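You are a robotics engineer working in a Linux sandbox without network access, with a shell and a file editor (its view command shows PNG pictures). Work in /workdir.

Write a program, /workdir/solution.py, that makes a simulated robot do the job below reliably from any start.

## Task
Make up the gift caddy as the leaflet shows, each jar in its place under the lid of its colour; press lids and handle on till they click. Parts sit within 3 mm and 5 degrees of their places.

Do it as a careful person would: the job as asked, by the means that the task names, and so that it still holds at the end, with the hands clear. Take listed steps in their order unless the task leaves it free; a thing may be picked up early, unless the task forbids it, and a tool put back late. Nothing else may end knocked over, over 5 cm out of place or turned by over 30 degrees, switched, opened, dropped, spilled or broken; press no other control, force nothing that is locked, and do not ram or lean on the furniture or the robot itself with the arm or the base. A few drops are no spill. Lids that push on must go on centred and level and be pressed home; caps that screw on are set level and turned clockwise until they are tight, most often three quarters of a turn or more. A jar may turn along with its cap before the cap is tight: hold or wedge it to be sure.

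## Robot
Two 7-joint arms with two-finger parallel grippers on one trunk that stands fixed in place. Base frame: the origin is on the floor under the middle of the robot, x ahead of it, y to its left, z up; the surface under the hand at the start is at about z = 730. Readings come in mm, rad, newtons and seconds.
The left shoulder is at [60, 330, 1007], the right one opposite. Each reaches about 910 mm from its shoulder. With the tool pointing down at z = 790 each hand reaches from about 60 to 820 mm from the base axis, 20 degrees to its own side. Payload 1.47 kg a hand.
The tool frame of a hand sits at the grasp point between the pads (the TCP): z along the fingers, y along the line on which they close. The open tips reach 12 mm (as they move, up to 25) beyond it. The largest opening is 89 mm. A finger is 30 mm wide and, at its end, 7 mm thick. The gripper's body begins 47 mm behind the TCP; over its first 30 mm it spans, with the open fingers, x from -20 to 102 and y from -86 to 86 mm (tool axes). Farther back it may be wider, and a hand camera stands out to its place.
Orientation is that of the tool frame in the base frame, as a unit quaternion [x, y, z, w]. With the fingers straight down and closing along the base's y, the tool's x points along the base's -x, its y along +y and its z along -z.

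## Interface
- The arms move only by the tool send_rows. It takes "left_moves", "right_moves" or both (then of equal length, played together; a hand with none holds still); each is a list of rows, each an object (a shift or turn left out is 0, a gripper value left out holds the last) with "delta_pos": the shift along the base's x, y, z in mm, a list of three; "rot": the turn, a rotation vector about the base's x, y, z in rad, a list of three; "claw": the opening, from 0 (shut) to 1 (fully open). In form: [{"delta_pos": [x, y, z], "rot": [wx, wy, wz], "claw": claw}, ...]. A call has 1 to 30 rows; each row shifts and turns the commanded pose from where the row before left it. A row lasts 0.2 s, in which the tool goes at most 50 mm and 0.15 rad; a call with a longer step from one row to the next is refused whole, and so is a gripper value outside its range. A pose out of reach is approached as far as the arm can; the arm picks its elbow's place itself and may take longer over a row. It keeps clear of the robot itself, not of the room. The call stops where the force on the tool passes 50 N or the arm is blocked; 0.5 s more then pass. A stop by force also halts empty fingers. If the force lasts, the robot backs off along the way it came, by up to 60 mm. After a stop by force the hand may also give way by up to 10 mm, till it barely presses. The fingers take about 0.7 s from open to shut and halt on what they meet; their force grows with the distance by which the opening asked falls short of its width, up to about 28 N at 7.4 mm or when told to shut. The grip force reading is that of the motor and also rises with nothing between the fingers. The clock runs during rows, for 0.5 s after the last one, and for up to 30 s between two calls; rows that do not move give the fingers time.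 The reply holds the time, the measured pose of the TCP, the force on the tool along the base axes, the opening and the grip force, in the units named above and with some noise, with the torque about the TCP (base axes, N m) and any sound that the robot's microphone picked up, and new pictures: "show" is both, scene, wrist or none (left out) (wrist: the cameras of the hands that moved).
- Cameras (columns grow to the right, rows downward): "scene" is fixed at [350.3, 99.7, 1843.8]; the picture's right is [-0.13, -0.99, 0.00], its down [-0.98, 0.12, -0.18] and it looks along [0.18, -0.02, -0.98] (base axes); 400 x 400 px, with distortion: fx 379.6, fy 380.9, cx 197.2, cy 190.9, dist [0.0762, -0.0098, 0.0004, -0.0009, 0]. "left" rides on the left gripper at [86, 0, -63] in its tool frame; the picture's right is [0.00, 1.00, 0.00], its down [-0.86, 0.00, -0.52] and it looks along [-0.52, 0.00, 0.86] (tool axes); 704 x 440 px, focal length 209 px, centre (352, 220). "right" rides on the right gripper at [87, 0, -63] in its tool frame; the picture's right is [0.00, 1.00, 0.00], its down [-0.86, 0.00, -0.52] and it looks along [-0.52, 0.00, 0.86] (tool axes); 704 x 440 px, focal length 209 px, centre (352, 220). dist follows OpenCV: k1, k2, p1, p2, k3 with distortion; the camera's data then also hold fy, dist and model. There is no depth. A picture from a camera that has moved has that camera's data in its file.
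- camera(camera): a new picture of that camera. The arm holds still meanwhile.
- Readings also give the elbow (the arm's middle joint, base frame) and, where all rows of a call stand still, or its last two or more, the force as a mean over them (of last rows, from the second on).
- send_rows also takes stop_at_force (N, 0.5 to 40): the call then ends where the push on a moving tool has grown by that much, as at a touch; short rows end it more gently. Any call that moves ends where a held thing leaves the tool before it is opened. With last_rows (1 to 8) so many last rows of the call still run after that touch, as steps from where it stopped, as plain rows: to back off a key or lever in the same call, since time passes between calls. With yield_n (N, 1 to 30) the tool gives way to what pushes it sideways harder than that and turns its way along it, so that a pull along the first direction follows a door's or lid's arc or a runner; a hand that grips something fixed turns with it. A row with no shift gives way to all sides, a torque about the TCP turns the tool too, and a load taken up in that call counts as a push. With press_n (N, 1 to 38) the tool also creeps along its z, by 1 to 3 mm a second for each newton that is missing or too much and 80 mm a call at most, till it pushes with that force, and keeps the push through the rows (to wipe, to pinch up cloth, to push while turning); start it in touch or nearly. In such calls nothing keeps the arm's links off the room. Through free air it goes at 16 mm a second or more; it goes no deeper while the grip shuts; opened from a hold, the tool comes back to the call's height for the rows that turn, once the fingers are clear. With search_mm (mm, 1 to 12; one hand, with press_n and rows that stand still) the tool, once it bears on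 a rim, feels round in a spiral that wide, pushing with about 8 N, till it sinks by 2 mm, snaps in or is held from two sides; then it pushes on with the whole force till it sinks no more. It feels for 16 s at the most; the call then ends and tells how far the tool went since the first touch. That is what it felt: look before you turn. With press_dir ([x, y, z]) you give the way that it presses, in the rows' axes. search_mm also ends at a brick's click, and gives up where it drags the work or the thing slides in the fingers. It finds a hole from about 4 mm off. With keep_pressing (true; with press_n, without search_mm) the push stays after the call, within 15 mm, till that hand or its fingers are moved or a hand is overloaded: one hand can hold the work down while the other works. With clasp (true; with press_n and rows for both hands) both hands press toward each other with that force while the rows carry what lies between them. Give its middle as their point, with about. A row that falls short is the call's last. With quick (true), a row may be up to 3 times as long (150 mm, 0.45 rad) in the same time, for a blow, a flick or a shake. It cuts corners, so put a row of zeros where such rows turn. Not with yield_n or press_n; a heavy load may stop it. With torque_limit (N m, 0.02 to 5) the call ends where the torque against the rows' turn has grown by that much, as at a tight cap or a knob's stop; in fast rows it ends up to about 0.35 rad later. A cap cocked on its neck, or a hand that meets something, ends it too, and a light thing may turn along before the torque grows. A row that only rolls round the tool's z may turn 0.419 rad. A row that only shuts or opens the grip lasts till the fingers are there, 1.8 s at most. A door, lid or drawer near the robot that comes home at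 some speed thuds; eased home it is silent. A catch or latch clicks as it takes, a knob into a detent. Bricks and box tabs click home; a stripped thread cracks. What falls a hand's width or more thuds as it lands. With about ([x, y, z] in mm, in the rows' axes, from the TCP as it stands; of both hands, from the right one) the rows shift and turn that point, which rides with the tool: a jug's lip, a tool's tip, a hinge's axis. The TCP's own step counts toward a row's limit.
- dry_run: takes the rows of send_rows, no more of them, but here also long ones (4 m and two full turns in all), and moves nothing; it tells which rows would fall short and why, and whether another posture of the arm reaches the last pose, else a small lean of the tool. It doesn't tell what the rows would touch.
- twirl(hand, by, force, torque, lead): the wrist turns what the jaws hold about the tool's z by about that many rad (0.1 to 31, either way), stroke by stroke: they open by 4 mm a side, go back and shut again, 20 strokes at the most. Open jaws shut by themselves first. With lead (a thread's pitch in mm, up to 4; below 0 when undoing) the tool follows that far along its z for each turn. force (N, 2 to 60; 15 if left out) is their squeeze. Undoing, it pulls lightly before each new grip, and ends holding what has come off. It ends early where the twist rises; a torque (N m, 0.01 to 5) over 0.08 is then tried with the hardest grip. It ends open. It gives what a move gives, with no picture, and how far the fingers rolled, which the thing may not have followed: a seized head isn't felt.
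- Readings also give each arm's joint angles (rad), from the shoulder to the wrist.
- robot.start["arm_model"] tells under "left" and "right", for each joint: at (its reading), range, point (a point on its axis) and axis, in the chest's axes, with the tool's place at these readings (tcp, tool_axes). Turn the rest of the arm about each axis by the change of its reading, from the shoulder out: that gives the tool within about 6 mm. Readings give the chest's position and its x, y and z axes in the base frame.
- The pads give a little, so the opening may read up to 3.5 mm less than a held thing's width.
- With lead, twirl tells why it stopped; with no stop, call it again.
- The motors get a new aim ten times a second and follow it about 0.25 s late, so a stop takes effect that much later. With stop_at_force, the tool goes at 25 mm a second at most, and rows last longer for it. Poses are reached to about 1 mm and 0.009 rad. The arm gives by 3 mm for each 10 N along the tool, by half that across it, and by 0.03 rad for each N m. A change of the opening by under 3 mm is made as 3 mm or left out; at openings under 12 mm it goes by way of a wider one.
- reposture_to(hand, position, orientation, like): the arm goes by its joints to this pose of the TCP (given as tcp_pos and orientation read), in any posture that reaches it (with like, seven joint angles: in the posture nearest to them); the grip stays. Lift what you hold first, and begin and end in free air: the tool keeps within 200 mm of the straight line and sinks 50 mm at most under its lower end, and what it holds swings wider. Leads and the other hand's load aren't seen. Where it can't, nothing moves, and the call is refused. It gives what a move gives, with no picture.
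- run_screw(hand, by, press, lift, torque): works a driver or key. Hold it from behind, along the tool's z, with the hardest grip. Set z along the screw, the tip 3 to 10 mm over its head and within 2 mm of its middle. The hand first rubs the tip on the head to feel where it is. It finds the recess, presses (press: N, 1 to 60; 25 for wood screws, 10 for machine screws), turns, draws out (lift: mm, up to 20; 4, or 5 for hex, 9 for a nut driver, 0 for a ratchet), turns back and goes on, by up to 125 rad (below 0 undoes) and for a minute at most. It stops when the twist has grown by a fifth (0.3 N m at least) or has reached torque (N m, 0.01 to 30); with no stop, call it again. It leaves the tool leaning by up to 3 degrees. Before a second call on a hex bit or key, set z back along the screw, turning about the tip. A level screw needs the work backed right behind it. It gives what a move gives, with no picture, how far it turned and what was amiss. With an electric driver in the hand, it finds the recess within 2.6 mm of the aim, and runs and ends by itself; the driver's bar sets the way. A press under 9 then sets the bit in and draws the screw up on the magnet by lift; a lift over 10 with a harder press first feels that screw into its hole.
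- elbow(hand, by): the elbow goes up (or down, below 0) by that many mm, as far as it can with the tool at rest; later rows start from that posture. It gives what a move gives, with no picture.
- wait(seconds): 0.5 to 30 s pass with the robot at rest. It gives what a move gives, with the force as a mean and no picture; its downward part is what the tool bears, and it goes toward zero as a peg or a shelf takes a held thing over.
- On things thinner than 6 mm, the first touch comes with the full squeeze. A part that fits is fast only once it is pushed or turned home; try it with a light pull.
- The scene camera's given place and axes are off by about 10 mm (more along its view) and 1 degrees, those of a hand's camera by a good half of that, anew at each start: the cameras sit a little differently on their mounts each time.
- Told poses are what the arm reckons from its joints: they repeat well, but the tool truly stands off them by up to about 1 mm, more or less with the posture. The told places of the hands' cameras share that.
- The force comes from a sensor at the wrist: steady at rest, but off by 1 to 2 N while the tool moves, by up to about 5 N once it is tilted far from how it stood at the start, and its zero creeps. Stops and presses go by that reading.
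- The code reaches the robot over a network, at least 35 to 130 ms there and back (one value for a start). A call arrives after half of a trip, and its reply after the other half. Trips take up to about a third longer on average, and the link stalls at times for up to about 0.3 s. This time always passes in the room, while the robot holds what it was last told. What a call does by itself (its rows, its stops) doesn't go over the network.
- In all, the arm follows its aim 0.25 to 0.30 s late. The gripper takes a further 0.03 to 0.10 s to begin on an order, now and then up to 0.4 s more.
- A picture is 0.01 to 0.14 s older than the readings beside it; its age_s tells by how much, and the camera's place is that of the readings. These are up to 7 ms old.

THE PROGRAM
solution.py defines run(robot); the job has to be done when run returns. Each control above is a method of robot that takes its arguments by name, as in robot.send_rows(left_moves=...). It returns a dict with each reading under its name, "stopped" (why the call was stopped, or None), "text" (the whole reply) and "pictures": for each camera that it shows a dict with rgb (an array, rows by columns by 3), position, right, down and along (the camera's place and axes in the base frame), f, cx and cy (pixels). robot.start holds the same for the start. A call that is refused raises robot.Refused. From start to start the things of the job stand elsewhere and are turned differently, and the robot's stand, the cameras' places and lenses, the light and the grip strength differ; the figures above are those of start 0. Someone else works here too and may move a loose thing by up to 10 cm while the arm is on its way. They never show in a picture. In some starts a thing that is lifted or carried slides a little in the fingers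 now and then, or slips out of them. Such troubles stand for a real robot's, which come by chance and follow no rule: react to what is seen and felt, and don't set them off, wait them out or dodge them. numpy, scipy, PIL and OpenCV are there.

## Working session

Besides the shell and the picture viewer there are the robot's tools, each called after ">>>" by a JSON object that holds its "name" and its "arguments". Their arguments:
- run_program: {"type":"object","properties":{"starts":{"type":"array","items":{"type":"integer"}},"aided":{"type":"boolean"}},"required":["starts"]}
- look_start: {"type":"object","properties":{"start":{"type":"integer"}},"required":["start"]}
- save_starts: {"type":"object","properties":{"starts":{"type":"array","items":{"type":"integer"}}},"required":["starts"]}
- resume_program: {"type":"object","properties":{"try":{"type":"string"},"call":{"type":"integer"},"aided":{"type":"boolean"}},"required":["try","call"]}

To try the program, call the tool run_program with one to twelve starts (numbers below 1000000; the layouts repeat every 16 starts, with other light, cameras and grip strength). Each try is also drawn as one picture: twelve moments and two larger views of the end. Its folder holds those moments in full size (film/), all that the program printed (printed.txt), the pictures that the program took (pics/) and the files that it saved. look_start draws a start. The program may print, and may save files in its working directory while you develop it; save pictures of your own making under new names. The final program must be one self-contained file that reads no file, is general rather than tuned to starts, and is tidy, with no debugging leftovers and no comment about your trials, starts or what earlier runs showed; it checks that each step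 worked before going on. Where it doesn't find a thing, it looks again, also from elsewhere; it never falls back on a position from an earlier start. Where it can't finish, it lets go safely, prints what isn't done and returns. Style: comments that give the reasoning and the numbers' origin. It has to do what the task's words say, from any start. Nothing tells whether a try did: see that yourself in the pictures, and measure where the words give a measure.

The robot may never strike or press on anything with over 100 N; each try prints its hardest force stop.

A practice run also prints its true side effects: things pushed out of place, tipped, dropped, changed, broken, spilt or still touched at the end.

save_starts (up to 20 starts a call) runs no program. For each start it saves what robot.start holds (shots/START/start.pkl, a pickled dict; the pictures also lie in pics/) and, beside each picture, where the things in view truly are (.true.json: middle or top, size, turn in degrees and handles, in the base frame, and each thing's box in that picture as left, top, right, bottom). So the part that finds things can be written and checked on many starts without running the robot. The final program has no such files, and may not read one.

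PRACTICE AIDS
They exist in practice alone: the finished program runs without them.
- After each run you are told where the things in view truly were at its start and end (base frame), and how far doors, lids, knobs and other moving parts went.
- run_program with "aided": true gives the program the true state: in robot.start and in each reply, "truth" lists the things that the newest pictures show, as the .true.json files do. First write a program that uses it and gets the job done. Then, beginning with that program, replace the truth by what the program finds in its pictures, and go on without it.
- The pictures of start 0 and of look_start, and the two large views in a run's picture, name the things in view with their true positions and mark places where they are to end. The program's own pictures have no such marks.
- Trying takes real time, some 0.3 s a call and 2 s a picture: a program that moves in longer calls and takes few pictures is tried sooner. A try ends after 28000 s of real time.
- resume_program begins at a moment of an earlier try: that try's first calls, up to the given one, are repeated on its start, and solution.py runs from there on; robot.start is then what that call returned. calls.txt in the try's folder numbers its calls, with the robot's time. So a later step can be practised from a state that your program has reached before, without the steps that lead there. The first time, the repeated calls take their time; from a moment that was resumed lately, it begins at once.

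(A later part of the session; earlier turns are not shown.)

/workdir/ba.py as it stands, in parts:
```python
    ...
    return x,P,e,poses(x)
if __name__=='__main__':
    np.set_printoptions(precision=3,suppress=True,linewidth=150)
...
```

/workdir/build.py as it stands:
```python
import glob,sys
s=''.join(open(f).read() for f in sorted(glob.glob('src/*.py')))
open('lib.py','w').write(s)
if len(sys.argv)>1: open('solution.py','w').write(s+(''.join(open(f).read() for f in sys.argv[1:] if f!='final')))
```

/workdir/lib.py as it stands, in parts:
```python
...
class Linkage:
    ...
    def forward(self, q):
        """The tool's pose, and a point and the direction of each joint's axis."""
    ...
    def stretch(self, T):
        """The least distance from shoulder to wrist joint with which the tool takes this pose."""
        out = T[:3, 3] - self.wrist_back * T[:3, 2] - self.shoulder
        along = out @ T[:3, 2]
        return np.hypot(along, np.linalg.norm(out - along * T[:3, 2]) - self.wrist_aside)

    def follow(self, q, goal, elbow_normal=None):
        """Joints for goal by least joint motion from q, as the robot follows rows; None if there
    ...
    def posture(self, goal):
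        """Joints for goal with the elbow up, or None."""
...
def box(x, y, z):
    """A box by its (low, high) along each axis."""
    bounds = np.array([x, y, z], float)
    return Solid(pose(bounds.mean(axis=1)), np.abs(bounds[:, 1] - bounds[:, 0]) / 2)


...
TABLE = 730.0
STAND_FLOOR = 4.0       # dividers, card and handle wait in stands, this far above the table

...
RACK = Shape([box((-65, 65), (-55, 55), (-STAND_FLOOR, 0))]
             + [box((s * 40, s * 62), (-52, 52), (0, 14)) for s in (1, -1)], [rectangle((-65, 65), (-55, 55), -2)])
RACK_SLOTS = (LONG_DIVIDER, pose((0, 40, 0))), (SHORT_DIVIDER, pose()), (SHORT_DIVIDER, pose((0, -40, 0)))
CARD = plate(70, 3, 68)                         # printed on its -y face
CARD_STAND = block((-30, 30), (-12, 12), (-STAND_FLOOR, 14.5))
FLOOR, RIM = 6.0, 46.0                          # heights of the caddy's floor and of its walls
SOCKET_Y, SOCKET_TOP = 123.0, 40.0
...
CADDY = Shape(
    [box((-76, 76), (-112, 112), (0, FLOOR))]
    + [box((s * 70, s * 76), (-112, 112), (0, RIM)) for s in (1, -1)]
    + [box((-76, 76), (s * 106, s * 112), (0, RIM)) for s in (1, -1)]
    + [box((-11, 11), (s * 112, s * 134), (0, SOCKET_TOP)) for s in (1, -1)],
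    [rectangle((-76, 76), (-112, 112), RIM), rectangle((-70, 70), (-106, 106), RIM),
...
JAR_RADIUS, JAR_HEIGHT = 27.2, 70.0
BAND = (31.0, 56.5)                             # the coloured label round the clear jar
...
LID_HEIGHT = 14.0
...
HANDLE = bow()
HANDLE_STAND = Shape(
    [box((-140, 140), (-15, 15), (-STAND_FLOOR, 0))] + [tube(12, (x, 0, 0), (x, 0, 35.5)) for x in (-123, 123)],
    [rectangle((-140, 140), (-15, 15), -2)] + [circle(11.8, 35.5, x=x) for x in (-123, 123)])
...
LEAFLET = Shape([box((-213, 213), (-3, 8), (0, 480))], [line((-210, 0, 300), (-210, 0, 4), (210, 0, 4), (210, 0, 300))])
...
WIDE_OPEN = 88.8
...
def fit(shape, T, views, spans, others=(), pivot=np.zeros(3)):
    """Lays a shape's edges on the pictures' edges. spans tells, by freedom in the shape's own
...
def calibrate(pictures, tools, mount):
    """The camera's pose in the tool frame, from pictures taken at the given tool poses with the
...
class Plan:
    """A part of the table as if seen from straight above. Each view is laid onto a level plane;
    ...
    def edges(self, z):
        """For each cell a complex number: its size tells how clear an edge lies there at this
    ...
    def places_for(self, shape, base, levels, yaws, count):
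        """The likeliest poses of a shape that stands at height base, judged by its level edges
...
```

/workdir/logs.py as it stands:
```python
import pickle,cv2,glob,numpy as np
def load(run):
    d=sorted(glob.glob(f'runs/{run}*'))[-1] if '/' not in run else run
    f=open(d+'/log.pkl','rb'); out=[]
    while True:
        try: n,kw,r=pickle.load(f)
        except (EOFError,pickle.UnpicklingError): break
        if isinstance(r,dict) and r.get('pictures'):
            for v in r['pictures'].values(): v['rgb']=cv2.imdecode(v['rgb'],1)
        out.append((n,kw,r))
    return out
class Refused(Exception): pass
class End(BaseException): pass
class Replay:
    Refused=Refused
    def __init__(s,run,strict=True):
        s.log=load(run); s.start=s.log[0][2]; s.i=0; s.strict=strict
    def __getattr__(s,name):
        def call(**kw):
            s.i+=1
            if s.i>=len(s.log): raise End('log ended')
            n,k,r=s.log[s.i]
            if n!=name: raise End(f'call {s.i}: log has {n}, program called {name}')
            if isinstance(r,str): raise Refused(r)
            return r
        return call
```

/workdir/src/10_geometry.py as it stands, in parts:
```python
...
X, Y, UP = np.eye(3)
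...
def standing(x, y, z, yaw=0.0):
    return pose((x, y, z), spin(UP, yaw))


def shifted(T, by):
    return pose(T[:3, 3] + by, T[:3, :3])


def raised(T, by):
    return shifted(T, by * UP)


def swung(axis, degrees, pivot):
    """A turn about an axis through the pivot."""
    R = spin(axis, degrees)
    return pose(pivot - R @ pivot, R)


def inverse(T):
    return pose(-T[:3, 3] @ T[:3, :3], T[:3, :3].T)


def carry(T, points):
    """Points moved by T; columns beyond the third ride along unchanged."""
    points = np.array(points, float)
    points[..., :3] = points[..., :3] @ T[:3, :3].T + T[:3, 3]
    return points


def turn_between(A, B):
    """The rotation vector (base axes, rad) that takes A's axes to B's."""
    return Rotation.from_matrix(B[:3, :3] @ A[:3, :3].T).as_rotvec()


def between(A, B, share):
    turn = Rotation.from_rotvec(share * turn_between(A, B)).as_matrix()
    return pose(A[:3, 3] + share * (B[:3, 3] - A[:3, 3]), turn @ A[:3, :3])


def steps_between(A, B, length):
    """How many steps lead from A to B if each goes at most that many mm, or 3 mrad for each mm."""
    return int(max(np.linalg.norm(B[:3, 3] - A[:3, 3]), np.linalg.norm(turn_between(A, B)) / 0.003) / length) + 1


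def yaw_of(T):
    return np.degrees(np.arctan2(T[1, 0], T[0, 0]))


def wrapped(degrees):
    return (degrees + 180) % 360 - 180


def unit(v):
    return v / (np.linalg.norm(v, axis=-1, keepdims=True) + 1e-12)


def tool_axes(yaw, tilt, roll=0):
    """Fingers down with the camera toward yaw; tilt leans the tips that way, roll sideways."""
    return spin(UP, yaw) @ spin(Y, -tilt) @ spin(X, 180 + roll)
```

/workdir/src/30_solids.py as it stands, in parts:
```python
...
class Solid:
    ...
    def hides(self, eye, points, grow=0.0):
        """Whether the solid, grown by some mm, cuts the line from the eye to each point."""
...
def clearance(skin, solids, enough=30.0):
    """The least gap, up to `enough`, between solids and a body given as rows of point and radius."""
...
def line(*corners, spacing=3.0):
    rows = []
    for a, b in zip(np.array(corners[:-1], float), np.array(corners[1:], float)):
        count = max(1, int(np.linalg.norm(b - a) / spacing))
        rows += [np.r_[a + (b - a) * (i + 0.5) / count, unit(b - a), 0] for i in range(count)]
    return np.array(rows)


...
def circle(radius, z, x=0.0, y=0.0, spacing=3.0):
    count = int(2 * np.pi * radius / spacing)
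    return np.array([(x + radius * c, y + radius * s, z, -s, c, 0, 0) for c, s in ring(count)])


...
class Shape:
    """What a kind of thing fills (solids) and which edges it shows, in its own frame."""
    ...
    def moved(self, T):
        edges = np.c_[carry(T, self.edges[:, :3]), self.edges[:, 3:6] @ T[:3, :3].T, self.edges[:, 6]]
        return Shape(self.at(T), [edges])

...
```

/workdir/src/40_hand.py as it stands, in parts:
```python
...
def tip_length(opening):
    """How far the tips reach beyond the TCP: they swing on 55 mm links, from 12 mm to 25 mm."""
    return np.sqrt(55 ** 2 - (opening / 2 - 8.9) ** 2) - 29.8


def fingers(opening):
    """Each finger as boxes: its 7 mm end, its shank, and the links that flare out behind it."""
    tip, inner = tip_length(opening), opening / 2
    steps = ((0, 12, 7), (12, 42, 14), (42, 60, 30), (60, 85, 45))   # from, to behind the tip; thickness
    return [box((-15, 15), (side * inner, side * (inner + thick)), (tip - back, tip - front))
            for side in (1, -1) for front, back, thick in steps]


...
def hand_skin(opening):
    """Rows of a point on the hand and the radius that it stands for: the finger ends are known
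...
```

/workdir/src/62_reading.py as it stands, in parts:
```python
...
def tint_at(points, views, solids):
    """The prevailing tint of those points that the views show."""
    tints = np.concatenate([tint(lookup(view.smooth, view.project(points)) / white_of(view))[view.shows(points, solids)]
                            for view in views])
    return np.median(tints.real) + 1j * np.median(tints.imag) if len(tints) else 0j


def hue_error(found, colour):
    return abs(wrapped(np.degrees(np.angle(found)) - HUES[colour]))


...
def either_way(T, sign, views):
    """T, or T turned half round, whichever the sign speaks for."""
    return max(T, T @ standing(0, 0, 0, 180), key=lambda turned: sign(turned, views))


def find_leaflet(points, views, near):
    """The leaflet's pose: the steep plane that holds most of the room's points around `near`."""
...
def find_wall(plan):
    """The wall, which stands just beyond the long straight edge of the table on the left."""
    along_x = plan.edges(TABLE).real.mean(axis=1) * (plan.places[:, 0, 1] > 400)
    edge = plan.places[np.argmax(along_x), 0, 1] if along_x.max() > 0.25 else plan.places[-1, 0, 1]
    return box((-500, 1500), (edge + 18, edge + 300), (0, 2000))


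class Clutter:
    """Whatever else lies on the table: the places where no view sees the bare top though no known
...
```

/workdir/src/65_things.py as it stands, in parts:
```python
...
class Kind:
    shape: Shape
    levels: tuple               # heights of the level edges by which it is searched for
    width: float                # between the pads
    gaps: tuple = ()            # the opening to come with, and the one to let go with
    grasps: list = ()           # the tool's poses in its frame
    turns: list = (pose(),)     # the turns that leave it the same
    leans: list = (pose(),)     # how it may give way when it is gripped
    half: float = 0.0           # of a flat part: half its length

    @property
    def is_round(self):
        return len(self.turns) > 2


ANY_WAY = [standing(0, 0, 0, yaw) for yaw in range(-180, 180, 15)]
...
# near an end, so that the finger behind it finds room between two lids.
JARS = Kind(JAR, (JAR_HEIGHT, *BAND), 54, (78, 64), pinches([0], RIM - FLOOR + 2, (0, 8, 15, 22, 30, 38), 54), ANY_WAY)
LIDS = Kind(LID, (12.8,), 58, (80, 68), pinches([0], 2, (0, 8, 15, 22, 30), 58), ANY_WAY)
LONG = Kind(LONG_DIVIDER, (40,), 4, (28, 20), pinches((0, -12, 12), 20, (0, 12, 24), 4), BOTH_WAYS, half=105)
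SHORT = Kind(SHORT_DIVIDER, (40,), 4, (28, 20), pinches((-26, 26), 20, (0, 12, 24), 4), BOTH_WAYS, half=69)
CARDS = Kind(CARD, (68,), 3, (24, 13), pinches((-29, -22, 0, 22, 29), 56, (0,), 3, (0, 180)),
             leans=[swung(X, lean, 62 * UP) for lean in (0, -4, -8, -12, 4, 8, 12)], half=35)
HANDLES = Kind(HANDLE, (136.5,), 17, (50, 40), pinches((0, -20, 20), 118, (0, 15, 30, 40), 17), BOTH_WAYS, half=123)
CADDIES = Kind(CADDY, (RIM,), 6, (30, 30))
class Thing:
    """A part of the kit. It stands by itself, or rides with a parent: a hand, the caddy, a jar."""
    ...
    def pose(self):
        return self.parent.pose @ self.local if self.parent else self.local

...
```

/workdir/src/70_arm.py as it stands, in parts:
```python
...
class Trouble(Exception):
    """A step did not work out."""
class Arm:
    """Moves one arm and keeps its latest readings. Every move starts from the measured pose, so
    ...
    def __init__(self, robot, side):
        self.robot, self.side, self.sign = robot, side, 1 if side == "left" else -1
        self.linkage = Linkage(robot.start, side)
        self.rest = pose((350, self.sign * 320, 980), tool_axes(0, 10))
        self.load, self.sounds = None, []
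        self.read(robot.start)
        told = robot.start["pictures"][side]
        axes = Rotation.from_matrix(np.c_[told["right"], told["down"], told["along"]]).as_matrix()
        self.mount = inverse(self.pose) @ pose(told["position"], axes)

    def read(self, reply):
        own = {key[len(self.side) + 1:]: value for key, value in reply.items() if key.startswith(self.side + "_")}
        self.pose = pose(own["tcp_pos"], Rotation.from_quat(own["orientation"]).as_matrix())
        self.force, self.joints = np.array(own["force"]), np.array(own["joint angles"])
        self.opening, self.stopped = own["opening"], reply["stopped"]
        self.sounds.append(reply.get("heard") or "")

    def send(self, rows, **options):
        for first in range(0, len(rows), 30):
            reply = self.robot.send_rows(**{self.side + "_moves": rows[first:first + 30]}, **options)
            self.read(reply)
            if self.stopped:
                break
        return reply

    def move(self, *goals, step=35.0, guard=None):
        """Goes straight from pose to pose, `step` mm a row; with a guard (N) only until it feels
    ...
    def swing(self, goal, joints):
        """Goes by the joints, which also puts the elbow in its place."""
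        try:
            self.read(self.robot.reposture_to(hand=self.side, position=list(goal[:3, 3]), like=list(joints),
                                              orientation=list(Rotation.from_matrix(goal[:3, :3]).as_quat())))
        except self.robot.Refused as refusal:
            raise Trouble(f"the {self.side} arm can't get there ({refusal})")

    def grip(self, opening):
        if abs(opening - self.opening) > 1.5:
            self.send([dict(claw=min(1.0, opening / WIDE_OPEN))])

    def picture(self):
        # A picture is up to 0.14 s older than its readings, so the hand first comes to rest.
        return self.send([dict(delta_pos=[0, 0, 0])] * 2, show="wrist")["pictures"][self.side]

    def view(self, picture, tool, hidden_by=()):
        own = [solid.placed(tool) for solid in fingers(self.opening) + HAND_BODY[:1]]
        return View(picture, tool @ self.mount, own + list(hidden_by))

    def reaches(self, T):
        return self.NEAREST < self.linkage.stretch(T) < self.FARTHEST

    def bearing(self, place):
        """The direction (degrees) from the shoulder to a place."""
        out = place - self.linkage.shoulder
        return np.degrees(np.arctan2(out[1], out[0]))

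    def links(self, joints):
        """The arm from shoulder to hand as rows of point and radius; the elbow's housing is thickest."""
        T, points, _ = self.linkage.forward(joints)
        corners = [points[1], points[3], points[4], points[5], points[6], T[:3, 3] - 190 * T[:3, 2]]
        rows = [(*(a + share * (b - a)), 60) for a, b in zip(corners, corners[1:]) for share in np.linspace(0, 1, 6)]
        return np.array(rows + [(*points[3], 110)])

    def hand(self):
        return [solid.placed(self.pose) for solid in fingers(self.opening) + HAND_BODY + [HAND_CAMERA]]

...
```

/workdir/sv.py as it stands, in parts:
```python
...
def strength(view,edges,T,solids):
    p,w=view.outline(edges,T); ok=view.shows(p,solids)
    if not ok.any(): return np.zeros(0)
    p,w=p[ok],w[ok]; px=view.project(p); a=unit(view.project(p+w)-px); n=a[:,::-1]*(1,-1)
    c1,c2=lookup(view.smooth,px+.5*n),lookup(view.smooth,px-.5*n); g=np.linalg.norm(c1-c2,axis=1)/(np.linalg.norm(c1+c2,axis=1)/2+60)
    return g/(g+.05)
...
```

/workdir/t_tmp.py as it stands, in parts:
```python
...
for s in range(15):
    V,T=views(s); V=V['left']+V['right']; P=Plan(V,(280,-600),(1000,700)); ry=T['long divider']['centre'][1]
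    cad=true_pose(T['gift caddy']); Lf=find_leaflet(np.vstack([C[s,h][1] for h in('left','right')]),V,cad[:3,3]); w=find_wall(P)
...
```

```bash
cd /workdir && python - <<'E'
s=open('src/70_arm.py').read()
s=s.replace('''    def picture(self):
        # A picture is up to 0.14 s older than its readings, so the hand first comes to rest.
        return self.send([dict(delta_pos=[0, 0, 0])] * 2, show="wrist")["pictures"][self.side]
''','''    def press(self, most, deepest):
        """Pushes straight down until it hears a click (True), or feels `most` N or has sunk by
        `deepest` mm (False), and eases off again.

        The arm gives about 1 mm for each newton, mostly at its shoulder. So the push is made as a
        turn about the shoulder, and what still pulls sideways is taken out from step to step;
        otherwise the hand would drag the work along."""
        anchor, lever = self.pose, self.pose[:3, 3] - self.linkage.shoulder
        turn = 3.5 * np.cross(UP, lever) / (lever[:2] @ lever[:2])
        total = np.r_[-(self.force - self.idle_force)[2] * UP, 0, 0, 0]
        self.sounds.clear()
        while "snap" not in "".join(self.sounds) and total[2] > -2 * most - deepest:
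            push, off = self.force - self.idle_force, (anchor - self.pose)[:3, 3]
            if push[2] > most or off[2] > deepest:
                break
            shift = np.cross(turn, lever) + (0.7 * off + 0.12 * push) * (1, 1, 0)
            self.send([dict(delta_pos=list(shift), rot=list(turn))])
            total += np.r_[shift, turn]
            dbg("   press", self.force - self.idle_force, (self.pose - anchor)[:3, 3], self.sounds[-1])
        self.send([dict(delta_pos=list(-total[:3] / 4), rot=list(-total[3:] / 4))] * 4)
        return "snap" in "".join(self.sounds)

    def picture(self):
        # A picture is up to 0.14 s older than its readings, so the hand first comes to rest.
        reply = self.send([dict(delta_pos=[0, 0, 0])] * 2, show="wrist")
        self.idle_force = self.force
        return reply["pictures"][self.side]
''').replace('''        self.read(robot.start)
''','''        self.read(robot.start)
        self.idle_force = self.force
''')
open('src/70_arm.py','w').write(s)
E
cat > src/75_table.py <<'E'


# ---------------------------------------------------------------- what stands where

# The leaflet's plan of the jars, back row first and from left to right, in the caddy's frame.
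CELLS = dict(red=(36, 72), yellow=(36, 0), green=(36, -72), pink=(-36, 72), blue=(-36, 0), orange=(-36, -72))
LID_HOME = 60.0         # a closed lid's underside above the jar's
POCKET_FLOOR, POCKET_TOP = 3.0, 20.0
HANDLE_HOME = 10.0

# Where the left camera goes to see the table (place, yaw, tilt, roll); the right one mirrors it.
# The turns about all three axes are what reveals the camera's mount.
SURVEY = [((560, 250, 1090), 0, 30, 0), ((700, 260, 1060), 0, 48, 0), ((620, 100, 1070), -45, 25, 15),
          ((520, 120, 1050), -90, 10, 0), ((560, 330, 1050), 55, 15, -15), ((480, 200, 1080), -20, 38, -18),
          ((600, 60, 1020), -10, 5, 0)]

SURE = 0.4              # a fit's support from which on the thing counts as seen


def search(plan, shape, base, levels, yaws, count):
    """The likeliest poses of a shape, each fitted to the views, with its support; best first."""
    spans = dict(x=5, y=5, yaw=3) if len(yaws) > 1 else dict(x=5, y=5)
    found = [fit(shape, T, plan.views, spans) for T in plan.places_for(shape, base, levels, yaws, count)]
    return sorted(found, key=lambda pair: -pair[1])


class Table:
    """The arms, the kit and all that is in their way."""

    def __init__(self, robot):
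        self.arms = [Arm(robot, "left"), Arm(robot, "right")]
        self.caddy = Thing("caddy", CADDIES)
        self.dividers = [Thing("long divider", LONG, standing(0, 0, FLOOR, 90)),
                         Thing("first short divider", SHORT, standing(0, 36, FLOOR)),
                         Thing("second short divider", SHORT, standing(0, -36, FLOOR))]
        self.jars = [Thing(f"{colour} jar", JARS, standing(*cell, FLOOR), colour) for colour, cell in CELLS.items()]
        self.lids = [Thing(f"{jar.colour} lid", LIDS, raised(jar.seat, LID_HOME), jar.colour) for jar in self.jars]
        self.card = Thing("card", CARDS, standing(-78.5, 0, POCKET_FLOOR, -90))
        self.handle = Thing("handle", HANDLES, standing(0, 0, HANDLE_HOME, 90))
        self.parts = [*self.dividers, *self.jars, *self.lids, self.card, self.handle]
        self.fixtures, self.clutter = [], []

    def other(self, arm):
        return self.arms[arm is self.arms[0]]

    def solids(self, *but):
        """All that is known to stand there, but for some things and whatever rides with them."""
        things = [thing for thing in [self.caddy] + self.parts
                  if thing.local is not None and thing not in but and thing.parent not in but]
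        return self.fixtures + [solid for thing in things for solid in thing.solids()]

    def obstacles(self, arm, *but):
        return self.solids(arm, *but) + self.other(arm).solids() + self.clutter

    def look(self, arm):
        return arm.view(arm.picture(), arm.pose, self.other(arm).hand())

    def survey(self):
        """Finds the cameras' mounts and everything on the table; if need be, from more places."""
        views, points = [], []
        for arm in self.arms[::-1]:
            arm.swing(arm.rest, arm.linkage.posture(arm.rest))
            arm.grip(WIDE_OPEN)
        for offset in ((0, 0, 0), (-70, -30, -20)):
            for arm in self.arms:
                pictures, tools = [], []
                for place, yaw, tilt, roll in SURVEY:
                    axes = tool_axes(arm.sign * yaw, tilt, arm.sign * roll)
                    T = pose(np.add(place, offset) * (1, arm.sign, 1) - axes @ CAMERA_AT, axes)
                    arm.swing(T, arm.linkage.posture(T))
                    pictures.append(arm.picture())
                    tools.append(arm.pose)
                arm.swing(arm.rest, arm.linkage.posture(arm.rest))
                arm.mount, seen = calibrate(pictures, tools, arm.mount)
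                points.append(seen)
                views += [arm.view(picture, tool) for picture, tool in zip(pictures, tools)]
            plan = Plan(views, (270, -620), (1010, 720))
            missing = self.identify(plan)
            if not missing:
                self.fixtures += LEAFLET.at(find_leaflet(np.vstack(points), views, self.caddy.pose[:3, 3]))
                self.fixtures += [find_wall(plan), box((200, 1200), (-1500, 1500), (TABLE - 40, TABLE))]
                self.clutter = [Clutter(plan, self.solids()[:] and [s for s in self.solids() if s is not self.fixtures[-1]])]
                return
        raise Trouble("can't find the " + ", ".join(missing))

    def identify(self, plan):
        """Finds the kit in a plan of the whole table, and tells what is missing."""
        views, base, missing = plan.views, TABLE + STAND_FLOOR, []

        def best(name, shape, *how):
            T, support = (search(plan, shape, *how) or [(pose(), 0)])[0]
            dbg(name, T[:3, 3], round(yaw_of(T), 1), round(support, 2))
            if support < SURE + 0.05:
                missing.append(name)
            return T

        self.caddy.put(either_way(best("caddy", CADDY, TABLE, (RIM,), range(0, 180, 3), 3), pocket_sign, views))
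        # A flat part alone looks like any straight edge, so each is searched for with its stand.
        filled = sum((shape.moved(slot) for shape, slot in RACK_SLOTS), RACK)
        rack = best("dividers", filled, base, (40, -2), range(0, 360, 3), 3)
        for divider, (shape, slot) in zip(self.dividers, RACK_SLOTS):
            divider.put(fit(shape, rack @ slot, views, dict(x=8, y=2, yaw=1))[0])
        card = best("card", CARD + CARD_STAND, base, (68, 14.5, -4), range(0, 180, 6), 12)
        self.card.put(either_way(card, print_sign, views))
        self.handle.put(best("handle", HANDLE + HANDLE_STAND, base, (136.5, 35.5, -2), range(0, 180, 3), 3))
        self.fixtures = RACK.at(rack) + CARD_STAND.at(card) + HANDLE_STAND.at(self.handle.pose)
        for things in (self.jars, self.lids):
            kind = things[0].kind
            found = [T for T, support in search(plan, kind.shape, TABLE, kind.levels, (0,), 12) if support > SURE]
            tints = [tint_at(carry(T, kind.painted), views, kind.shape.at(T)) for T in found]
            errors = np.array([[hue_error(tint, thing.colour) + 90 * (abs(tint) < 0.15) for tint in tints]
                               for thing in things])
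            named = {i: j for i, j in zip(*linear_sum_assignment(errors)) if errors[i, j] < 20}
            for i, thing in enumerate(things):
                if i in named:
                    thing.put(found[named[i]])
                else:
                    missing.append(thing.name)
            dbg([(thing.colour, *thing.pose[:2, 3].round().astype(int).tolist()) for thing in things if thing.local is not None])
        return missing

    def refit(self, thing, views, spans, pivot=np.zeros(3)):
        """Corrects a thing's pose from new views, if they bear it out."""
        T, support = fit(thing.kind.shape, thing.pose, views, spans, self.solids(thing) + self.riders(thing), pivot)
        dbg(f"  fit {thing.name}: {support:.2f}", (inverse(thing.pose) @ T)[:3, 3], np.degrees(turn_between(thing.pose, T)), truth=(thing, T))
        if support > SURE:
            thing.put(T, thing.parent)
        return support > SURE

    def riders(self, thing):
        return [solid for part in self.parts if part.parent is thing for solid in part.solids()]
E
python - <<'E'
s=open('/workdir/src/65_things.py').read()
s=s.replace('''    half: float = 0.0           # of a flat part: half its length
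''','''    half: float = 0.0           # of a flat part: half its length
    painted: np.ndarray = None  # of a jar or lid: points that show its colour
''')
s=s.replace("(0, 8, 15, 22, 30, 38), 54), ANY_WAY)","(0, 8, 15, 22, 30, 38), 54),\n            ANY_WAY, painted=circle(JAR_RADIUS + 0.3, np.mean(BAND))[:, :3])")
s=s.replace("(0, 8, 15, 22, 30), 58), ANY_WAY)","(0, 8, 15, 22, 30), 58),\n            ANY_WAY, painted=circle(15, LID_HEIGHT)[:, :3])")
open('/workdir/src/65_things.py','w').write(s)
s=open('/workdir/src/75_table.py').read()
s=s.replace('''                self.fixtures += [find_wall(plan), box((200, 1200), (-1500, 1500), (TABLE - 40, TABLE))]
                self.clutter = [Clutter(plan, self.solids()[:] and [s for s in self.solids() if s is not self.fixtures[-1]])]
''','''                self.fixtures.append(find_wall(plan))
                self.ground = [Clutter(plan, self.solids()), box((200, 1200), (-1500, 1500), (TABLE - 40, TABLE))]
''').replace("self.fixtures, self.clutter = [], []","self.fixtures, self.ground = [], []").replace("+ self.clutter","+ self.ground")
open('/workdir/src/75_table.py','w').write(s)
E
cat > src/80_planning.py <<'E'


# ---------------------------------------------------------------- planning

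RISE = 45.0     # things are reached and left by at least this much of straight way up


def strain(arm, T, opening, obstacles):
    """How awkward it is for the hand to come straight down to T; infinite if it can't."""
    twist = abs(wrapped(yaw_of(T) - arm.bearing(T[:3, 3])))
    if twist > 130 or not (arm.reaches(T) and arm.reaches(raised(T, RISE))):
        return np.inf
    gap = 12.0
    for height in (0, 15, RISE):
        gap = clearance(carry(raised(T, height), hand_skin(opening)), obstacles, gap)
        if gap < 1:
            return np.inf
    lean = np.degrees(np.arccos(min(1, -T[2, 2])))
    return 14 / gap + twist / 45 + lean / 12 + max(0, arm.linkage.stretch(raised(T, RISE)) - 590) / 10


def easiest(arm, poses, grasp, opening, obstacles):
    """Those of a thing's poses at which the hand can hold it by this grasp, with their strain."""
    rated = [(strain(arm, T @ grasp, opening, obstacles), T) for T in poses]
    return sorted((pair for pair in rated if pair[0] < np.inf), key=lambda pair: pair[0])


def within_reach(arm, T):
    """T, drawn toward the shoulder as far as needed."""
    inward = unit((arm.linkage.shoulder - T[:3, 3]) * (1, 1, 0))
    return shifted(T, inward * 1.1 * max(0, arm.linkage.stretch(T) - arm.FARTHEST))


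def straight(arm, joints, *poses):
    """The joints every 25 mm on a straight way from pose to pose; None if the arm can't follow."""
    way = [joints]
    for A, B in zip(poses, poses[1:]):
        for share in np.linspace(0, 1, steps_between(A, B, 25) + 1)[1:]:
            way.append(arm.linkage.follow(way[-1], between(A, B, share)))
            if way[-1] is None:
                return None
    return way


def route(arm, joints, start, goal, skin, obstacles, by_joints):
    """The lowest clear way from start to goal that goes up, across and down: the poses up to where
    it crosses, the pose and the joints at which it has crossed, and the poses from there on.
    An empty hand crosses by the joints, with more room since that way is less exactly known."""
    margin = 22 if by_joints else 9
    for level in min(start[2, 3], goal[2, 3]) + np.array([0, 15, 30, 50, 75, 100, 130, 165, 200, 240]):
        up, down = ([raised(T, min(RISE, height)), within_reach(arm, raised(T, height))]
                    for T in (start, goal) for height in [max(0, level - T[2, 3])])
        if min(clearance(carry(T, skin), obstacles) for T in (up[1], down[1])) < margin:
            continue
        rising = straight(arm, joints, start, *up)
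        if not rising:
            continue
        if by_joints:
            end = arm.linkage.posture(down[1])
            crossing = end is not None and list(np.linspace(rising[-1], end, int(np.abs(end - rising[-1]).max() / 0.04) + 2))
        else:
            crossing = straight(arm, rising[-1], up[1], down[1])
        sinking = crossing and straight(arm, crossing[-1], down[1], down[0], goal)
        if (sinking and all(clearance(carry(arm.linkage.forward(q)[0], skin), obstacles) > margin - 2 for q in crossing)
                and all(clearance(arm.links(q), obstacles) > 0 for q in crossing + sinking)):
            return up, (down[1], crossing[-1]), [down[0], goal]
    return None


def outlook(target, bearing, slope, distance):
    """The tool's pose from which its camera sees the target along a bearing, at `slope` degrees
    from straight down. The target then shows in the upper half of the picture, clear of the fingers."""
    ray, axes = tool_axes(bearing, slope)[:, 2], tool_axes(bearing, slope + 8)
    return pose(target - distance * ray - axes @ CAMERA_AT, axes)
E
cat > src/90_job.py <<'E'


# ---------------------------------------------------------------- the job

class Job(Table):

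    # ------------------------------------------------------------ getting about

    def way_to(self, arm, goal):
        return route(arm, arm.joints, arm.pose, goal, arm.skin(), self.obstacles(arm), by_joints=not arm.load)

    def travel(self, arm, goal, way=None):
        way = way or self.way_to(arm, goal)
        if not way:
            raise Trouble(f"the {arm.side} hand has no clear way")
        up, across, down = way
        if arm.load:
            arrived = arm.move(*up, across[0], *down)
            self.check_hold(arm)
        else:
            if up[1][2, 3] > arm.pose[2, 3] + 2:
                arm.move(*up)
            arm.swing(*across)
            arrived = not arm.stopped and (across[0][2, 3] < goal[2, 3] + 2 or arm.move(*down))
        if not arrived:
            raise Trouble(f"the {arm.side} hand was stopped: {arm.stopped}")

    def retire(self, arm):
        if np.linalg.norm((arm.pose - arm.rest)[:3, 3]) > 10:
            self.travel(arm, arm.rest)

    def visit(self, arm, poses):
        """Takes the empty hand to the first of the poses that it can get to, and looks."""
        obstacles = self.obstacles(arm)
        for T in poses:
            if arm.reaches(T) and clearance(carry(T, hand_skin(89)), obstacles) > 25:
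                way = self.way_to(arm, T)
                if way:
                    self.travel(arm, T, way)
                    arm.grip(WIDE_OPEN)
                    return [self.look(arm)]
        return []

    def watch(self, arm, thing):
        """Has the free hand look at the face of a flat part that the other one holds."""
        T, blind = thing.pose, self.other(arm).hand() + self.solids(thing)
        points = carry(T, thing.kind.shape.edges[::6, :3])
        target = points.mean(axis=0) - 25 * UP

        def merit(tool):
            eye = carry(tool, CAMERA_AT)
            seen = ~np.any([solid.hides(eye, points) for solid in blind], axis=0)
            return seen.mean() * abs(unit(target - eye) @ T[:3, 1]) / np.linalg.norm(target - eye) * (eye[2] - TABLE) ** 0.5

        bearings = arm.bearing(target) + np.arange(-60, 61, 15)
        poses = [outlook(target, *how) for how in itertools.product(bearings, (35, 45, 55), (230, 290))]
        return self.visit(arm, sorted(poses, key=merit, reverse=True))

    def find_again(self, thing):
        """Searches for a thing around its last place, from several sides."""
        dbg("find again", thing.name)
        last = thing.pose[:3, 3]
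        free = [arm for arm in self.arms if not arm.load]
        arm = min(free, key=lambda arm: np.linalg.norm(last - arm.linkage.shoulder))
        kind, views = thing.kind, []
        for aside in (0, -50, 50):
            views += self.visit(arm, [outlook(last, arm.bearing(last) + aside * share, slope, distance)
                                      for share in (1, 0.5) for slope in (15, 28, 40) for distance in (290, 350)])
            if len(views) < 2:
                continue
            plan = Plan(views, last[:2] - 150 - kind.half, last[:2] + 150 + kind.half)
            yaws = (0,) if kind.is_round else yaw_of(thing.pose) + np.arange(-45, 46, 3)
            for T, support in search(plan, kind.shape, last[2], kind.levels, yaws, 6):
                right = not thing.colour or hue_error(tint_at(carry(T, kind.painted), views, kind.shape.at(T)), thing.colour) < 13
                dbg("  candidate", T[:3, 3], round(support, 2), right)
                if support > SURE and right:
                    return thing.put(T)
        raise Trouble(f"can't find the {thing.name}")

    # ------------------------------------------------------------ taking and leaving

    def check_hold(self, arm):
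        thing = arm.load
        if arm.opening < 0.5 * thing.kind.width:
            thing.put(thing.pose)
            arm.load = None
            raise Trouble(f"the {thing.name} slipped out of the fingers")

    def choose(self, thing, goal):
        """The arm, the grasp and the turn of the thing with which it is most easily taken from
        where it is and put at the goal; None if there are none."""
        kind, options = thing.kind, []
        for arm in self.arms:
            obstacles = self.solids(thing) + self.ground
            for grasp in kind.grasps:
                poses = [thing.pose @ turn @ lean for turn in kind.turns for lean in kind.leans]
                takes = easiest(arm, poses, grasp, kind.gaps[0], obstacles)[:3]
                puts = takes and easiest(arm, [goal @ turn for turn in kind.turns], grasp, kind.gaps[1], obstacles)[:3]
                options += [(a + b + np.linalg.norm(turn_between(A, B)) / 2, arm, grasp, A, B)
                            for a, A in takes for b, B in puts]
        for cost, arm, grasp, A, B in sorted(options, key=lambda option: option[0])[:20]:
            joints = arm.linkage.posture(raised(A @ grasp, RISE))
            skin = np.vstack([hand_skin(round(kind.width)), carry(inverse(grasp), kind.shape.skin)])
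            if joints is not None and route(arm, joints, raised(A @ grasp, RISE), raised(B @ grasp, RISE), skin,
                                            self.solids(thing) + self.ground, by_joints=False):
                dbg(f"{thing.name}: {arm.side} cost {cost:.1f} tilt {np.degrees(np.arccos(min(1, -(A @ grasp)[2, 2]))):.0f} x {grasp[0, 3]:.0f}",
                    f"yaw {yaw_of(A @ grasp):.0f} -> {yaw_of(B @ grasp):.0f}")
                return arm, grasp, inverse(thing.pose) @ A
        return None

    def take(self, thing, arm, grasp, turn):
        kind = thing.kind
        self.retire(self.other(arm))
        arm.grip(kind.gaps[0])
        self.travel(arm, raised(thing.pose @ turn @ grasp, RISE))
        spans = dict(x=8, y=8) if kind.is_round else dict(x=8, y=5, yaw=2)
        if not self.refit(thing, [self.look(arm)], spans):
            self.find_again(thing)
            raise Trouble(f"the {thing.name} has been moved")
        T, above = thing.pose @ turn, arm.pose
        if arm.move(raised(T @ grasp, RISE - 5), T @ grasp, step=5, guard=4):
            arm.grip(0)
        if arm.stopped or abs(arm.opening - kind.width) > min(3.5, kind.width / 2):
            dbg("  no grip", arm.opening, arm.stopped, (T @ grasp - arm.pose)[:3, 3])
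            arm.grip(kind.gaps[0])
            arm.move(above)
            raise Trouble(f"the fingers missed the {thing.name}")
        # The pads centre it between them and square it up; along them it stays where it stood.
        slip = (inverse(arm.pose) @ T @ grasp)[:3, 3] * (1, 0, 1)
        thing.parent, thing.local, arm.load = arm, pose(slip) @ inverse(grasp), thing
        dbg("  gripped", arm.opening, slip)

    def let_go(self, arm, parent):
        thing = arm.load
        thing.put(thing.pose, parent)
        arm.load = None
        arm.grip(thing.kind.gaps[1])
        arm.move(raised(arm.pose, RISE), step=15)

    def hover(self, arm, goal, height, back=0):
        """Brings the load above its goal, its underside at that height over the table and, if
        wished, a little back so that it hides less. Gives the turn of the goal that it chose."""
        thing = arm.load
        grasp, kind = inverse(thing.local), thing.kind
        puts = easiest(arm, [goal @ turn for turn in kind.turns], grasp, kind.gaps[1], self.obstacles(arm))
        puts.sort(key=lambda put: put[0] + np.linalg.norm(turn_between(thing.pose, put[1])) / 2)
        for _, T in puts[:6]:
            above = within_reach(arm, shifted(T, (TABLE + height - T[2, 3]) * UP - back * T[:3, 0]) @ grasp)
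            way = self.way_to(arm, above)
            if way:
                self.travel(arm, above, way)
                return inverse(goal) @ T
        raise Trouble(f"the {thing.name} can't be brought to its place")

    def sight(self, arm, views):
        """Learns from the views where the caddy is now and how the load sits in the fingers."""
        thing = arm.load
        if not self.refit(self.caddy, views, dict(x=8, y=8, yaw=3)):
            self.find_again(self.caddy)
            raise Trouble("the caddy has been moved")
        pads = carry(inverse(thing.local), (0, 0, tip_length(thing.kind.width) - 8))
        self.refit(thing, views, dict(x=8, z=8, pitch=6), pads)

    def lower(self, arm, goal, guard=4):
        """Moves the load to a pose, gently, and tells how far above it the load has stopped."""
        thing = arm.load
        arm.move(raised(goal, -1.5) @ inverse(thing.local), step=3, guard=guard)
        self.check_hold(arm)
        dbg("  lowered", (thing.pose - goal)[:3, 3], arm.force - arm.idle_force, bool(arm.stopped))
        return (thing.pose - goal)[2, 3]

    def line_up(self, arm, goal, *heights):
        thing = arm.load
        arm.move(*[raised(goal, height) @ inverse(thing.local) for height in heights], step=5, guard=4)
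        self.check_hold(arm)

    # ------------------------------------------------------------ the steps

    def seat_of(self, thing):
        T = self.caddy.pose @ thing.seat
        return pose(T[:3, 3]) if thing.kind.is_round else T

    def put_jar(self, arm, jar):
        turn = self.hover(arm, self.seat_of(jar), FLOOR + JAR_HEIGHT + 12)
        self.sight(arm, [self.look(arm)])
        seat = self.seat_of(jar) @ turn
        self.line_up(arm, seat, (jar.pose - seat)[2, 3] - 3, 8)
        if arm.stopped or self.lower(arm, seat) > 4:
            raise Trouble(f"the {jar.name} doesn't go into its cell")
        self.let_go(arm, self.caddy)
        jar.put(pose((*jar.pose[:2, 3], TABLE + FLOOR)), self.caddy)

    def put_lid(self, arm, lid):
        jar = self.jars[self.lids.index(lid)]
        turn = self.hover(arm, self.seat_of(lid), FLOOR + LID_HOME + LID_HEIGHT + 12, back=60)
        views = [self.look(arm)]
        self.sight(arm, views)
        self.refit(jar, views, dict(x=8, y=8))
        home = pose(jar.pose[:3, 3] + LID_HOME * UP) @ turn
        self.line_up(arm, home, (lid.pose - home)[2, 3] - 2, 16)
        # A lid that has slid over the neck stops 2 mm short of home, one on the neck's rim 10 mm.
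        if arm.stopped or self.lower(arm, home) > 5:
            raise Trouble(f"the {lid.name} caught on the jar's rim")
        if not arm.press(22, 7):
            raise Trouble(f"the {lid.name} didn't click")
        # The jar now hangs on its lid and can be set exactly into the middle of its cell.
        lid.put(pose((*lid.pose[:2, 3], home[2, 3]), lid.pose[:3, :3]), arm)
        seat = pose(self.seat_of(lid)[:3, 3], lid.pose[:3, :3])
        if np.linalg.norm((seat - lid.pose)[:2, 3]) > 1:
            arm.move(raised(arm.pose, 4), raised(seat, 4) @ inverse(lid.local), step=3)
            self.lower(arm, seat)
        self.let_go(arm, self.caddy)
        jar.put(pose((*lid.pose[:2, 3], TABLE + FLOOR)), self.caddy)
        lid.put(raised(jar.pose, LID_HOME), self.caddy)

    def put_flat(self, arm, part):
        """Slots in a divider or the card. Each is only 2 or 3 mm shorter than its slot, so one
        corner goes in first, a little inside; that end is then laid against the slot's end, drawn
        back by the play, and the other end let down. The card also slides down the caddy's wall."""
        is_card = part is self.card
        mouth, play = (POCKET_TOP - POCKET_FLOOR, 1.5) if is_card else (RIM - FLOOR, 1.0)
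        turn = self.hover(arm, self.seat_of(part), 92 if is_card else RIM + 12)
        views = self.watch(self.other(arm), part) + [self.look(arm)]
        self.sight(arm, views)
        seat, end = self.seat_of(part) @ turn, -np.sign(part.local[0, 0])
        slope = np.degrees(5.5 / part.kind.half)    # 11 mm between the two corners

        def at(along, height, tipped=1, across=2 * is_card):
            tip = swung(Y, end * slope * tipped, end * part.kind.half * X)
            return seat @ pose((end * along, across, height)) @ tip @ inverse(part.local)

        clear = (part.pose - seat)[2, 3] - 3
        entered = arm.move(at(-2.5, clear, 1, -5 * is_card), at(-2.5, mouth + 6, 1, -5 * is_card), step=5, guard=4)
        entered = entered and arm.move(at(-2.5, mouth + 5), at(-2.5, mouth - 7), step=2, guard=6)
        dbg("  entered", entered, (inverse(seat) @ part.pose)[:3, 3], arm.force - arm.idle_force)
        if entered:
            arm.move(at(play + 1.5, mouth - 7), step=2, guard=6)
            dbg("  flush", (inverse(seat) @ part.pose)[:3, 3], arm.force - arm.idle_force, bool(arm.stopped))
            seat = shifted(seat, seat[:3, 0] * ((part.pose @ inverse(at(play, 0) @ part.local))[:3, 3] * 0 + end * 1.5))
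            arm.move(at(0, mouth - 7), at(0, mouth - 7, 0), step=2, guard=6)
            dbg("  level", (inverse(seat) @ part.pose)[:3, 3], arm.force - arm.idle_force, bool(arm.stopped))
        if not entered or self.lower(arm, seat, guard=8) > 3:
            raise Trouble(f"the {part.name} doesn't go into its slot")
        self.let_go(arm, self.caddy)
        part.local = part.seat @ turn
        views = [self.look(hand) for hand in self.arms]
        self.refit(self.caddy, views, dict(x=5, y=5, yaw=2))
        self.refit(part, views, dict(x=4, z=6, pitch=3))

    def put_handle(self, arm, handle):
        turn = self.hover(arm, self.seat_of(handle), SOCKET_TOP + 18)
        self.sight(arm, self.watch(self.other(arm), handle) + [self.look(arm)])
        seat = self.seat_of(handle) @ turn
        self.line_up(arm, seat, (handle.pose - seat)[2, 3] - 3, SOCKET_TOP - HANDLE_HOME + 6)
        self.lower(arm, seat)
        self.look(self.other(arm))
        dbg("handle press", arm.press(30, 45), (handle.pose - seat)[:3, 3])
        self.let_go(arm, self.caddy)
        self.look(self.other(arm))

    def install(self, part):
        put = (self.put_jar if part.kind is JARS else self.put_lid if part.kind is LIDS
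               else self.put_handle if part is self.handle else self.put_flat)
        for attempt in range(5):
            try:
                if part.parent not in self.arms:
                    choice = self.choose(part, self.seat_of(part))
                    if not choice:
                        raise Trouble(f"no hand can take the {part.name} to its place")
                    self.take(part, *choice)
                return put(part.parent, part)
            except Trouble as trouble:
                dbg("TROUBLE", trouble)
                last = trouble
                if part.parent in self.arms:
                    part.parent.move(raised(part.parent.pose, 25), step=10)
        raise last

    def run(self):
        self.survey()
        for part in self.parts:
            self.install(part)
        for arm in self.arms:
            self.retire(arm)


def run(robot):
    try:
        Job(robot).run()
    except Trouble as trouble:
        print("Not done:", trouble)
E
cat > dev_log.py <<'E'


# ---- DEV ONLY: log every call
import pickle as _pk, time as _tm
_S = dict(t=0, truth=[], n=0, f=None)
def dbg(*a, truth=None, loud=False):
    s = ' '.join(str(x) for x in a)
    if truth and _S['truth']:
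        thing, T = truth; key = thing.name.split()[-1].replace('jar', 'cracker')
        c = [t for t in _S['truth'] if key in t['name'] and (not thing.colour or thing.colour in t['name'])]
        h = dict(caddy=23, divider=20, cracker=35, lid=7, card=34, handle=72)[key]
        mid = carry(T, (-4 * (key == 'caddy'), 0, h))
        if c:
            t = min(c, key=lambda t: np.linalg.norm(mid - t['centre'])); s += f"  ERR {mid - t['centre']}"
    if _S['f'] is None: _S['f'] = open('dbg.txt', 'w')
    print(f"{_S['n']:3d} {_S['t']:5.0f} {s}", file=_S['f'], flush=True)
    if loud or s.startswith(('TROUBLE', 'find')): print(f"{_S['n']} t{_S['t']:.0f} {s[:150]}")
class _Logged:
    def __init__(s, robot):
        s._r = robot; s.Refused = robot.Refused; s.start = robot.start; s._f = open('log.pkl', 'wb'); s._put('start', {}, robot.start)
    def _put(s, name, kw, r):
        if isinstance(r, dict) and r.get('pictures'):
            r = dict(r, pictures={k: dict(v, rgb=cv2.imencode('.png', v['rgb'])[1]) for k, v in r['pictures'].items()})
        _pk.dump((name, kw, r), s._f); s._f.flush()
    def __getattr__(s, name):
        f = getattr(s._r, name)
        def call(**kw):
            _S['n'] += 1
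            try: r = f(**kw)
            except s.Refused as e:
                s._put(name, kw, 'REFUSED ' + str(e)); dbg('   REFUSED', name, str(e)[:200], loud=True); raise
            s._put(name, kw, r); _S['t'] = r.get('t', _S['t'])
            if r.get('pictures') and r.get('truth'): _S['truth'] = r['truth']
            if r.get('stopped') and 'changed by' not in r['stopped']: dbg('   [stop]', r['stopped'][:150], loud=True)
            if r.get('heard'): dbg('   [heard]', r['heard'], loud=r['heard'] != 'snap')
            return r
        return call
_run = run
def run(robot):
    np.set_printoptions(precision=1, suppress=True, linewidth=170, sign=' ')
    t = _tm.process_time()
    _run(_Logged(robot))
    dbg('cpu', round(_tm.process_time() - t), loud=True)
E
python build.py dev_log.py && python -c "import solution"
```

```text
(no output)
```

```bash
cd /workdir && cat > t_plan.py <<'E'
import sys,time,lib,os
from sv import *
np.set_printoptions(precision=1,suppress=True,linewidth=200)
LOG=[]
lib.dbg=lambda *a,**k: LOG.append(' '.join(map(str,a)))
class R: pass
def world(s):
    o,T,st=survey(s); r=R(); r.start=st; J=Job(r); C=pickle.load(open('cal.pkl','rb'))
    for a in J.arms: a.pose=a.rest; a.joints=a.linkage.posture(a.rest); a.opening=88.8
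    V,T=views(s); V=V['left']+V['right']; plan=Plan(V,(270,-620),(1010,720)); miss=J.identify(plan)
    J.fixtures+=LEAFLET.at(find_leaflet(np.vstack([C[s,h][1] for h in('left','right')]),V,J.caddy.pose[:3,3]))+[find_wall(plan)]
    J.ground=[Clutter(plan,J.solids()),box((200,1200),(-1500,1500),(690,730))]
    return J,T,miss
if __name__=='__main__':
  for s in map(int,sys.argv[1:]):
    t=time.time(); J,T,miss=world(s); print('== start',s,miss,round(time.time()-t))
    if s==2: J.caddy.put(J.caddy.pose@standing(0,0,0,180))
    out=[]
    for p in J.parts:
        LOG.clear(); t=time.time(); c=J.choose(p,J.seat_of(p))
        if c:
            arm,g,turn=c; w=route(arm,arm.joints,arm.rest,raised(p.pose@turn@g,RISE),hand_skin(p.kind.gaps[0]),J.obstacles(arm),True)
            w_=LOG[-1].split(': ')[1].split(); out.append(f"{p.name[:2]}{p.name.split()[-1][0]} {w_[0][0]}{w_[2]}/{w_[4]}/{w_[8]}>{w_[10]}"+('' if w else ' NOWAY'))
        else: out.append(f"**{p.name} {p.pose[:2,3].round()}**")
        p.put(J.seat_of(p),J.caddy)
    print(' | '.join(out))
E
(python t_plan.py 0 1 2 3 > /tmp/a.txt 2>&1 & python t_plan.py 4 5 6 7 > /tmp/b.txt 2>&1; wait); cat /tmp/a.txt /tmp/b.txt
```

```text
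== start 0 [] 13
lod l9.5/0/-90>-90 | fid l7.3/0/-90>0 | sed l9.4/12/-90>0 | rej l7.4/15/-15>-15 | yej l9.5/22/0>-45 | grj l10.8/30/0>-45 | pij l4.9/0/-15>-15 | blj l6.7/0/-15>-45 | orj l7.9/8/15>-45 | rel l7.7/15/-75>-45 | yel r20.2/30/0>45 | grl l9.1/30/-45>-45 | pil l4.1/0/-45>-45 | bll r8.7/22/15>45 | orl r8.5/8/60>45 | **card [810. 326.]** | hah r15.2/40/-0>90
== start 1 [] 14
lod l12.3/12/-90>-100 | fid l8.4/0/-90>-10 | sed l9.0/12/-90>-10 | rej l21.7/38/-15>-15 NOWAY | yej l11.6/30/0>-60 NOWAY | grj r10.2/30/45>30 | pij l5.8/0/-15>-15 | blj l7.4/8/0>30 | orj l8.0/8/0>-60 | rel l8.2/22/-45>-15 | **yellow lid [ 583. -216.]** | grl r9.5/30/45>30 | pil l5.5/8/-30>-15 | bll l9.2/8/-45>-60 | orl l8.3/8/-45>-45 | **card [808. 326.]** | hah r14.2/40/0>80
== start 2 [] 13
lod l12.3/12/-90>-103 | fid l8.3/0/-90>-13 | sed l8.9/12/-90>-13 | rej l8.6/22/-15>-15 | yej l11.4/30/-15>-60 | grj r10.7/30/60>30 NOWAY | pij l6.0/0/-30>-15 | blj l7.3/8/-15>-60 | orj l7.8/8/0>-60 NOWAY | **red lid [ 619. -411.]** | yel l9.4/30/-60>-60 | **green lid [ 724. -397.]** | pil r21.6/30/-45>30 | bll r9.0/30/15>30 | orl r7.0/8/45>30 | **card [810. 275.]** | hah r11.0/40/-0>77
== start 3 [] 13
lod l8.8/0/-90>-91 | fid l6.6/0/-90>-1 | sed l9.6/12/-90>-1 | rej l15.4/38/-15>-15 | yej l9.2/22/-30>-45 | grj l10.3/22/-15>-45 | pij l4.7/0/-15>-15 | blj l6.1/0/0>-45 | orj l7.0/8/0>-45 | rel l6.9/15/-60>-45 | yel l7.8/22/-45>-45 | grl l8.9/22/-45>-45 | **pink lid [ 639. -355.]** | bll l7.1/8/-45>-45 | orl r10.9/30/-15>45 | **card [810. 325.]** | hah r14.9/40/-0>89
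== start 4 [] 13
lod l11.7/12/-90>-90 | fid l9.3/12/-90>-0 | sed r9.7/12/90>-0 | rej l8.7/15/-15>-15 | yej l10.7/30/-15>-45 | grj l12.2/30/0>-45 | pij l5.8/0/-30>-30 | blj l7.2/8/0>-45 | orj r6.7/8/45>45 NOWAY | rel l7.7/22/-45>-45 | yel r10.3/30/15>45 | grl r9.4/30/30>45 | pil l5.4/0/-60>-45 | bll r7.7/15/15>45 | orl r9.0/0/60>45 | **card [809. 275.]** | hah r13.8/30/-0>90
== start 5 [] 14
lod l9.6/0/-90>-89 | fid l7.5/0/-90>1 | sed l9.4/12/-90>1 | rej l12.1/38/15>-15 | yej l9.6/22/0>-45 | grj r10.5/30/60>45 NOWAY | pij l4.9/0/0>-15 | blj l6.9/8/-15>-45 | orj l8.1/8/15>-45 | rel l7.2/15/-45>-45 | yel l7.7/22/-45>-45 | grl r9.5/30/30>45 | pil l6.0/8/-45>-45 | **blue lid [ 875. -143.]** | orl r10.6/30/-30>45 | **card [810. 326.]** | hah r15.3/40/-0>91
== start 6 [] 13
**long divider [590.  80.]** | fid l8.9/12/-90>-11 | sed l9.0/12/-90>-11 | rej l8.8/22/0>-15 | yej l12.6/30/-15>-60 | **green jar [928. 368.]** | pij l6.2/8/-15>-15 | blj l7.8/8/0>-60 | orj l8.7/15/15>-60 NOWAY | rel l13.4/30/-30>-30 | yel l10.3/30/-60>-60 | grl r9.3/30/45>30 | pil l7.7/15/0>-15 | bll r9.1/30/15>30 | orl r8.2/15/30>30 | **card [810. 326.]** | hah r13.3/40/-0>79
== start 7 [] 13
lod l8.3/0/-90>-95 | fid l6.5/0/-90>-5 | sed l7.8/0/-90>-5 | rej l12.7/38/15>-15 NOWAY | yej l8.6/15/-15>-45 | grj l9.3/22/0>-45 | pij l4.8/0/-30>-15 | blj l5.6/0/0>-45 | orj l6.9/8/-15>-45 | rel l7.1/15/-45>-45 | yel l8.2/15/-45>-45 | grl l8.4/22/-45>-45 | pil r9.7/30/15>30 | bll r9.9/30/45>45 | orl r7.7/8/45>45 | **card [808. 326.]** | hah r11.9/40/0>85
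```

```bash
cd /workdir && cat > t_tmp.py <<'E'
from sv import *
np.set_printoptions(precision=1,suppress=True,linewidth=170)
for s in (1,2,7,6):
    V,T=views(s); V=V['left']+V['right']; ry=T['long divider']['centre'][1]
    S=Shape([],[line((0,0,20),(0,0,400),spacing=10)]); best=[]
    for x in range(1060,1200,4):
        for y in range(440,520,2):
            st=[strength(v,S.edges,standing(x,ry+y,730),[]) for v in V]; st=[a.mean() for a in st if len(a)>8]
            best.append((np.mean(st),x,y,len(st)))
    print(s,sorted(best)[::-1][:4],[(n[:3],t['centre'][0],t['centre'][1]-ry) for n,t in T.items() if 'cracker' in n and t['centre'][1]-ry>330])
E
python t_tmp.py
```

```text
1 [(np.float64(nan), 1196, 518, 0), (np.float64(nan), 1196, 516, 0), (np.float64(nan), 1196, 514, 0), (np.float64(nan), 1196, 512, 0)] [('red', 879.0, 347.0), ('yel', 732.0, 357.0)]
2 [(np.float32(0.57294023), 1160, 518, 1), (np.float32(0.55415857), 1116, 480, 2), (np.float32(0.55222565), 1100, 470, 4), (np.float32(0.537467), 1096, 466, 4)] [('gre', 388.0, 355.0), ('ora', 567.0, 358.0)]
7 [(np.float64(nan), 1196, 518, 0), (np.float64(nan), 1196, 516, 0), (np.float64(nan), 1196, 514, 0), (np.float64(nan), 1196, 512, 0)] [('red', 864.0, 378.0)]
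6 [(np.float64(nan), 1196, 518, 0), (np.float64(nan), 1196, 516, 0), (np.float64(nan), 1196, 514, 0), (np.float64(nan), 1196, 512, 0)] [('red', 744.0, 351.0), ('yel', 444.0, 339.0), ('ora', 538.0, 371.0)]
numpy/_core/fromnumeric.py:3860: RuntimeWarning: Mean of empty slice.
  return _methods._mean(a, axis=axis, dtype=dtype,
numpy/_core/_methods.py:144: RuntimeWarning: invalid value encountered in scalar divide
  ret = ret.dtype.type(ret / rcount)
```

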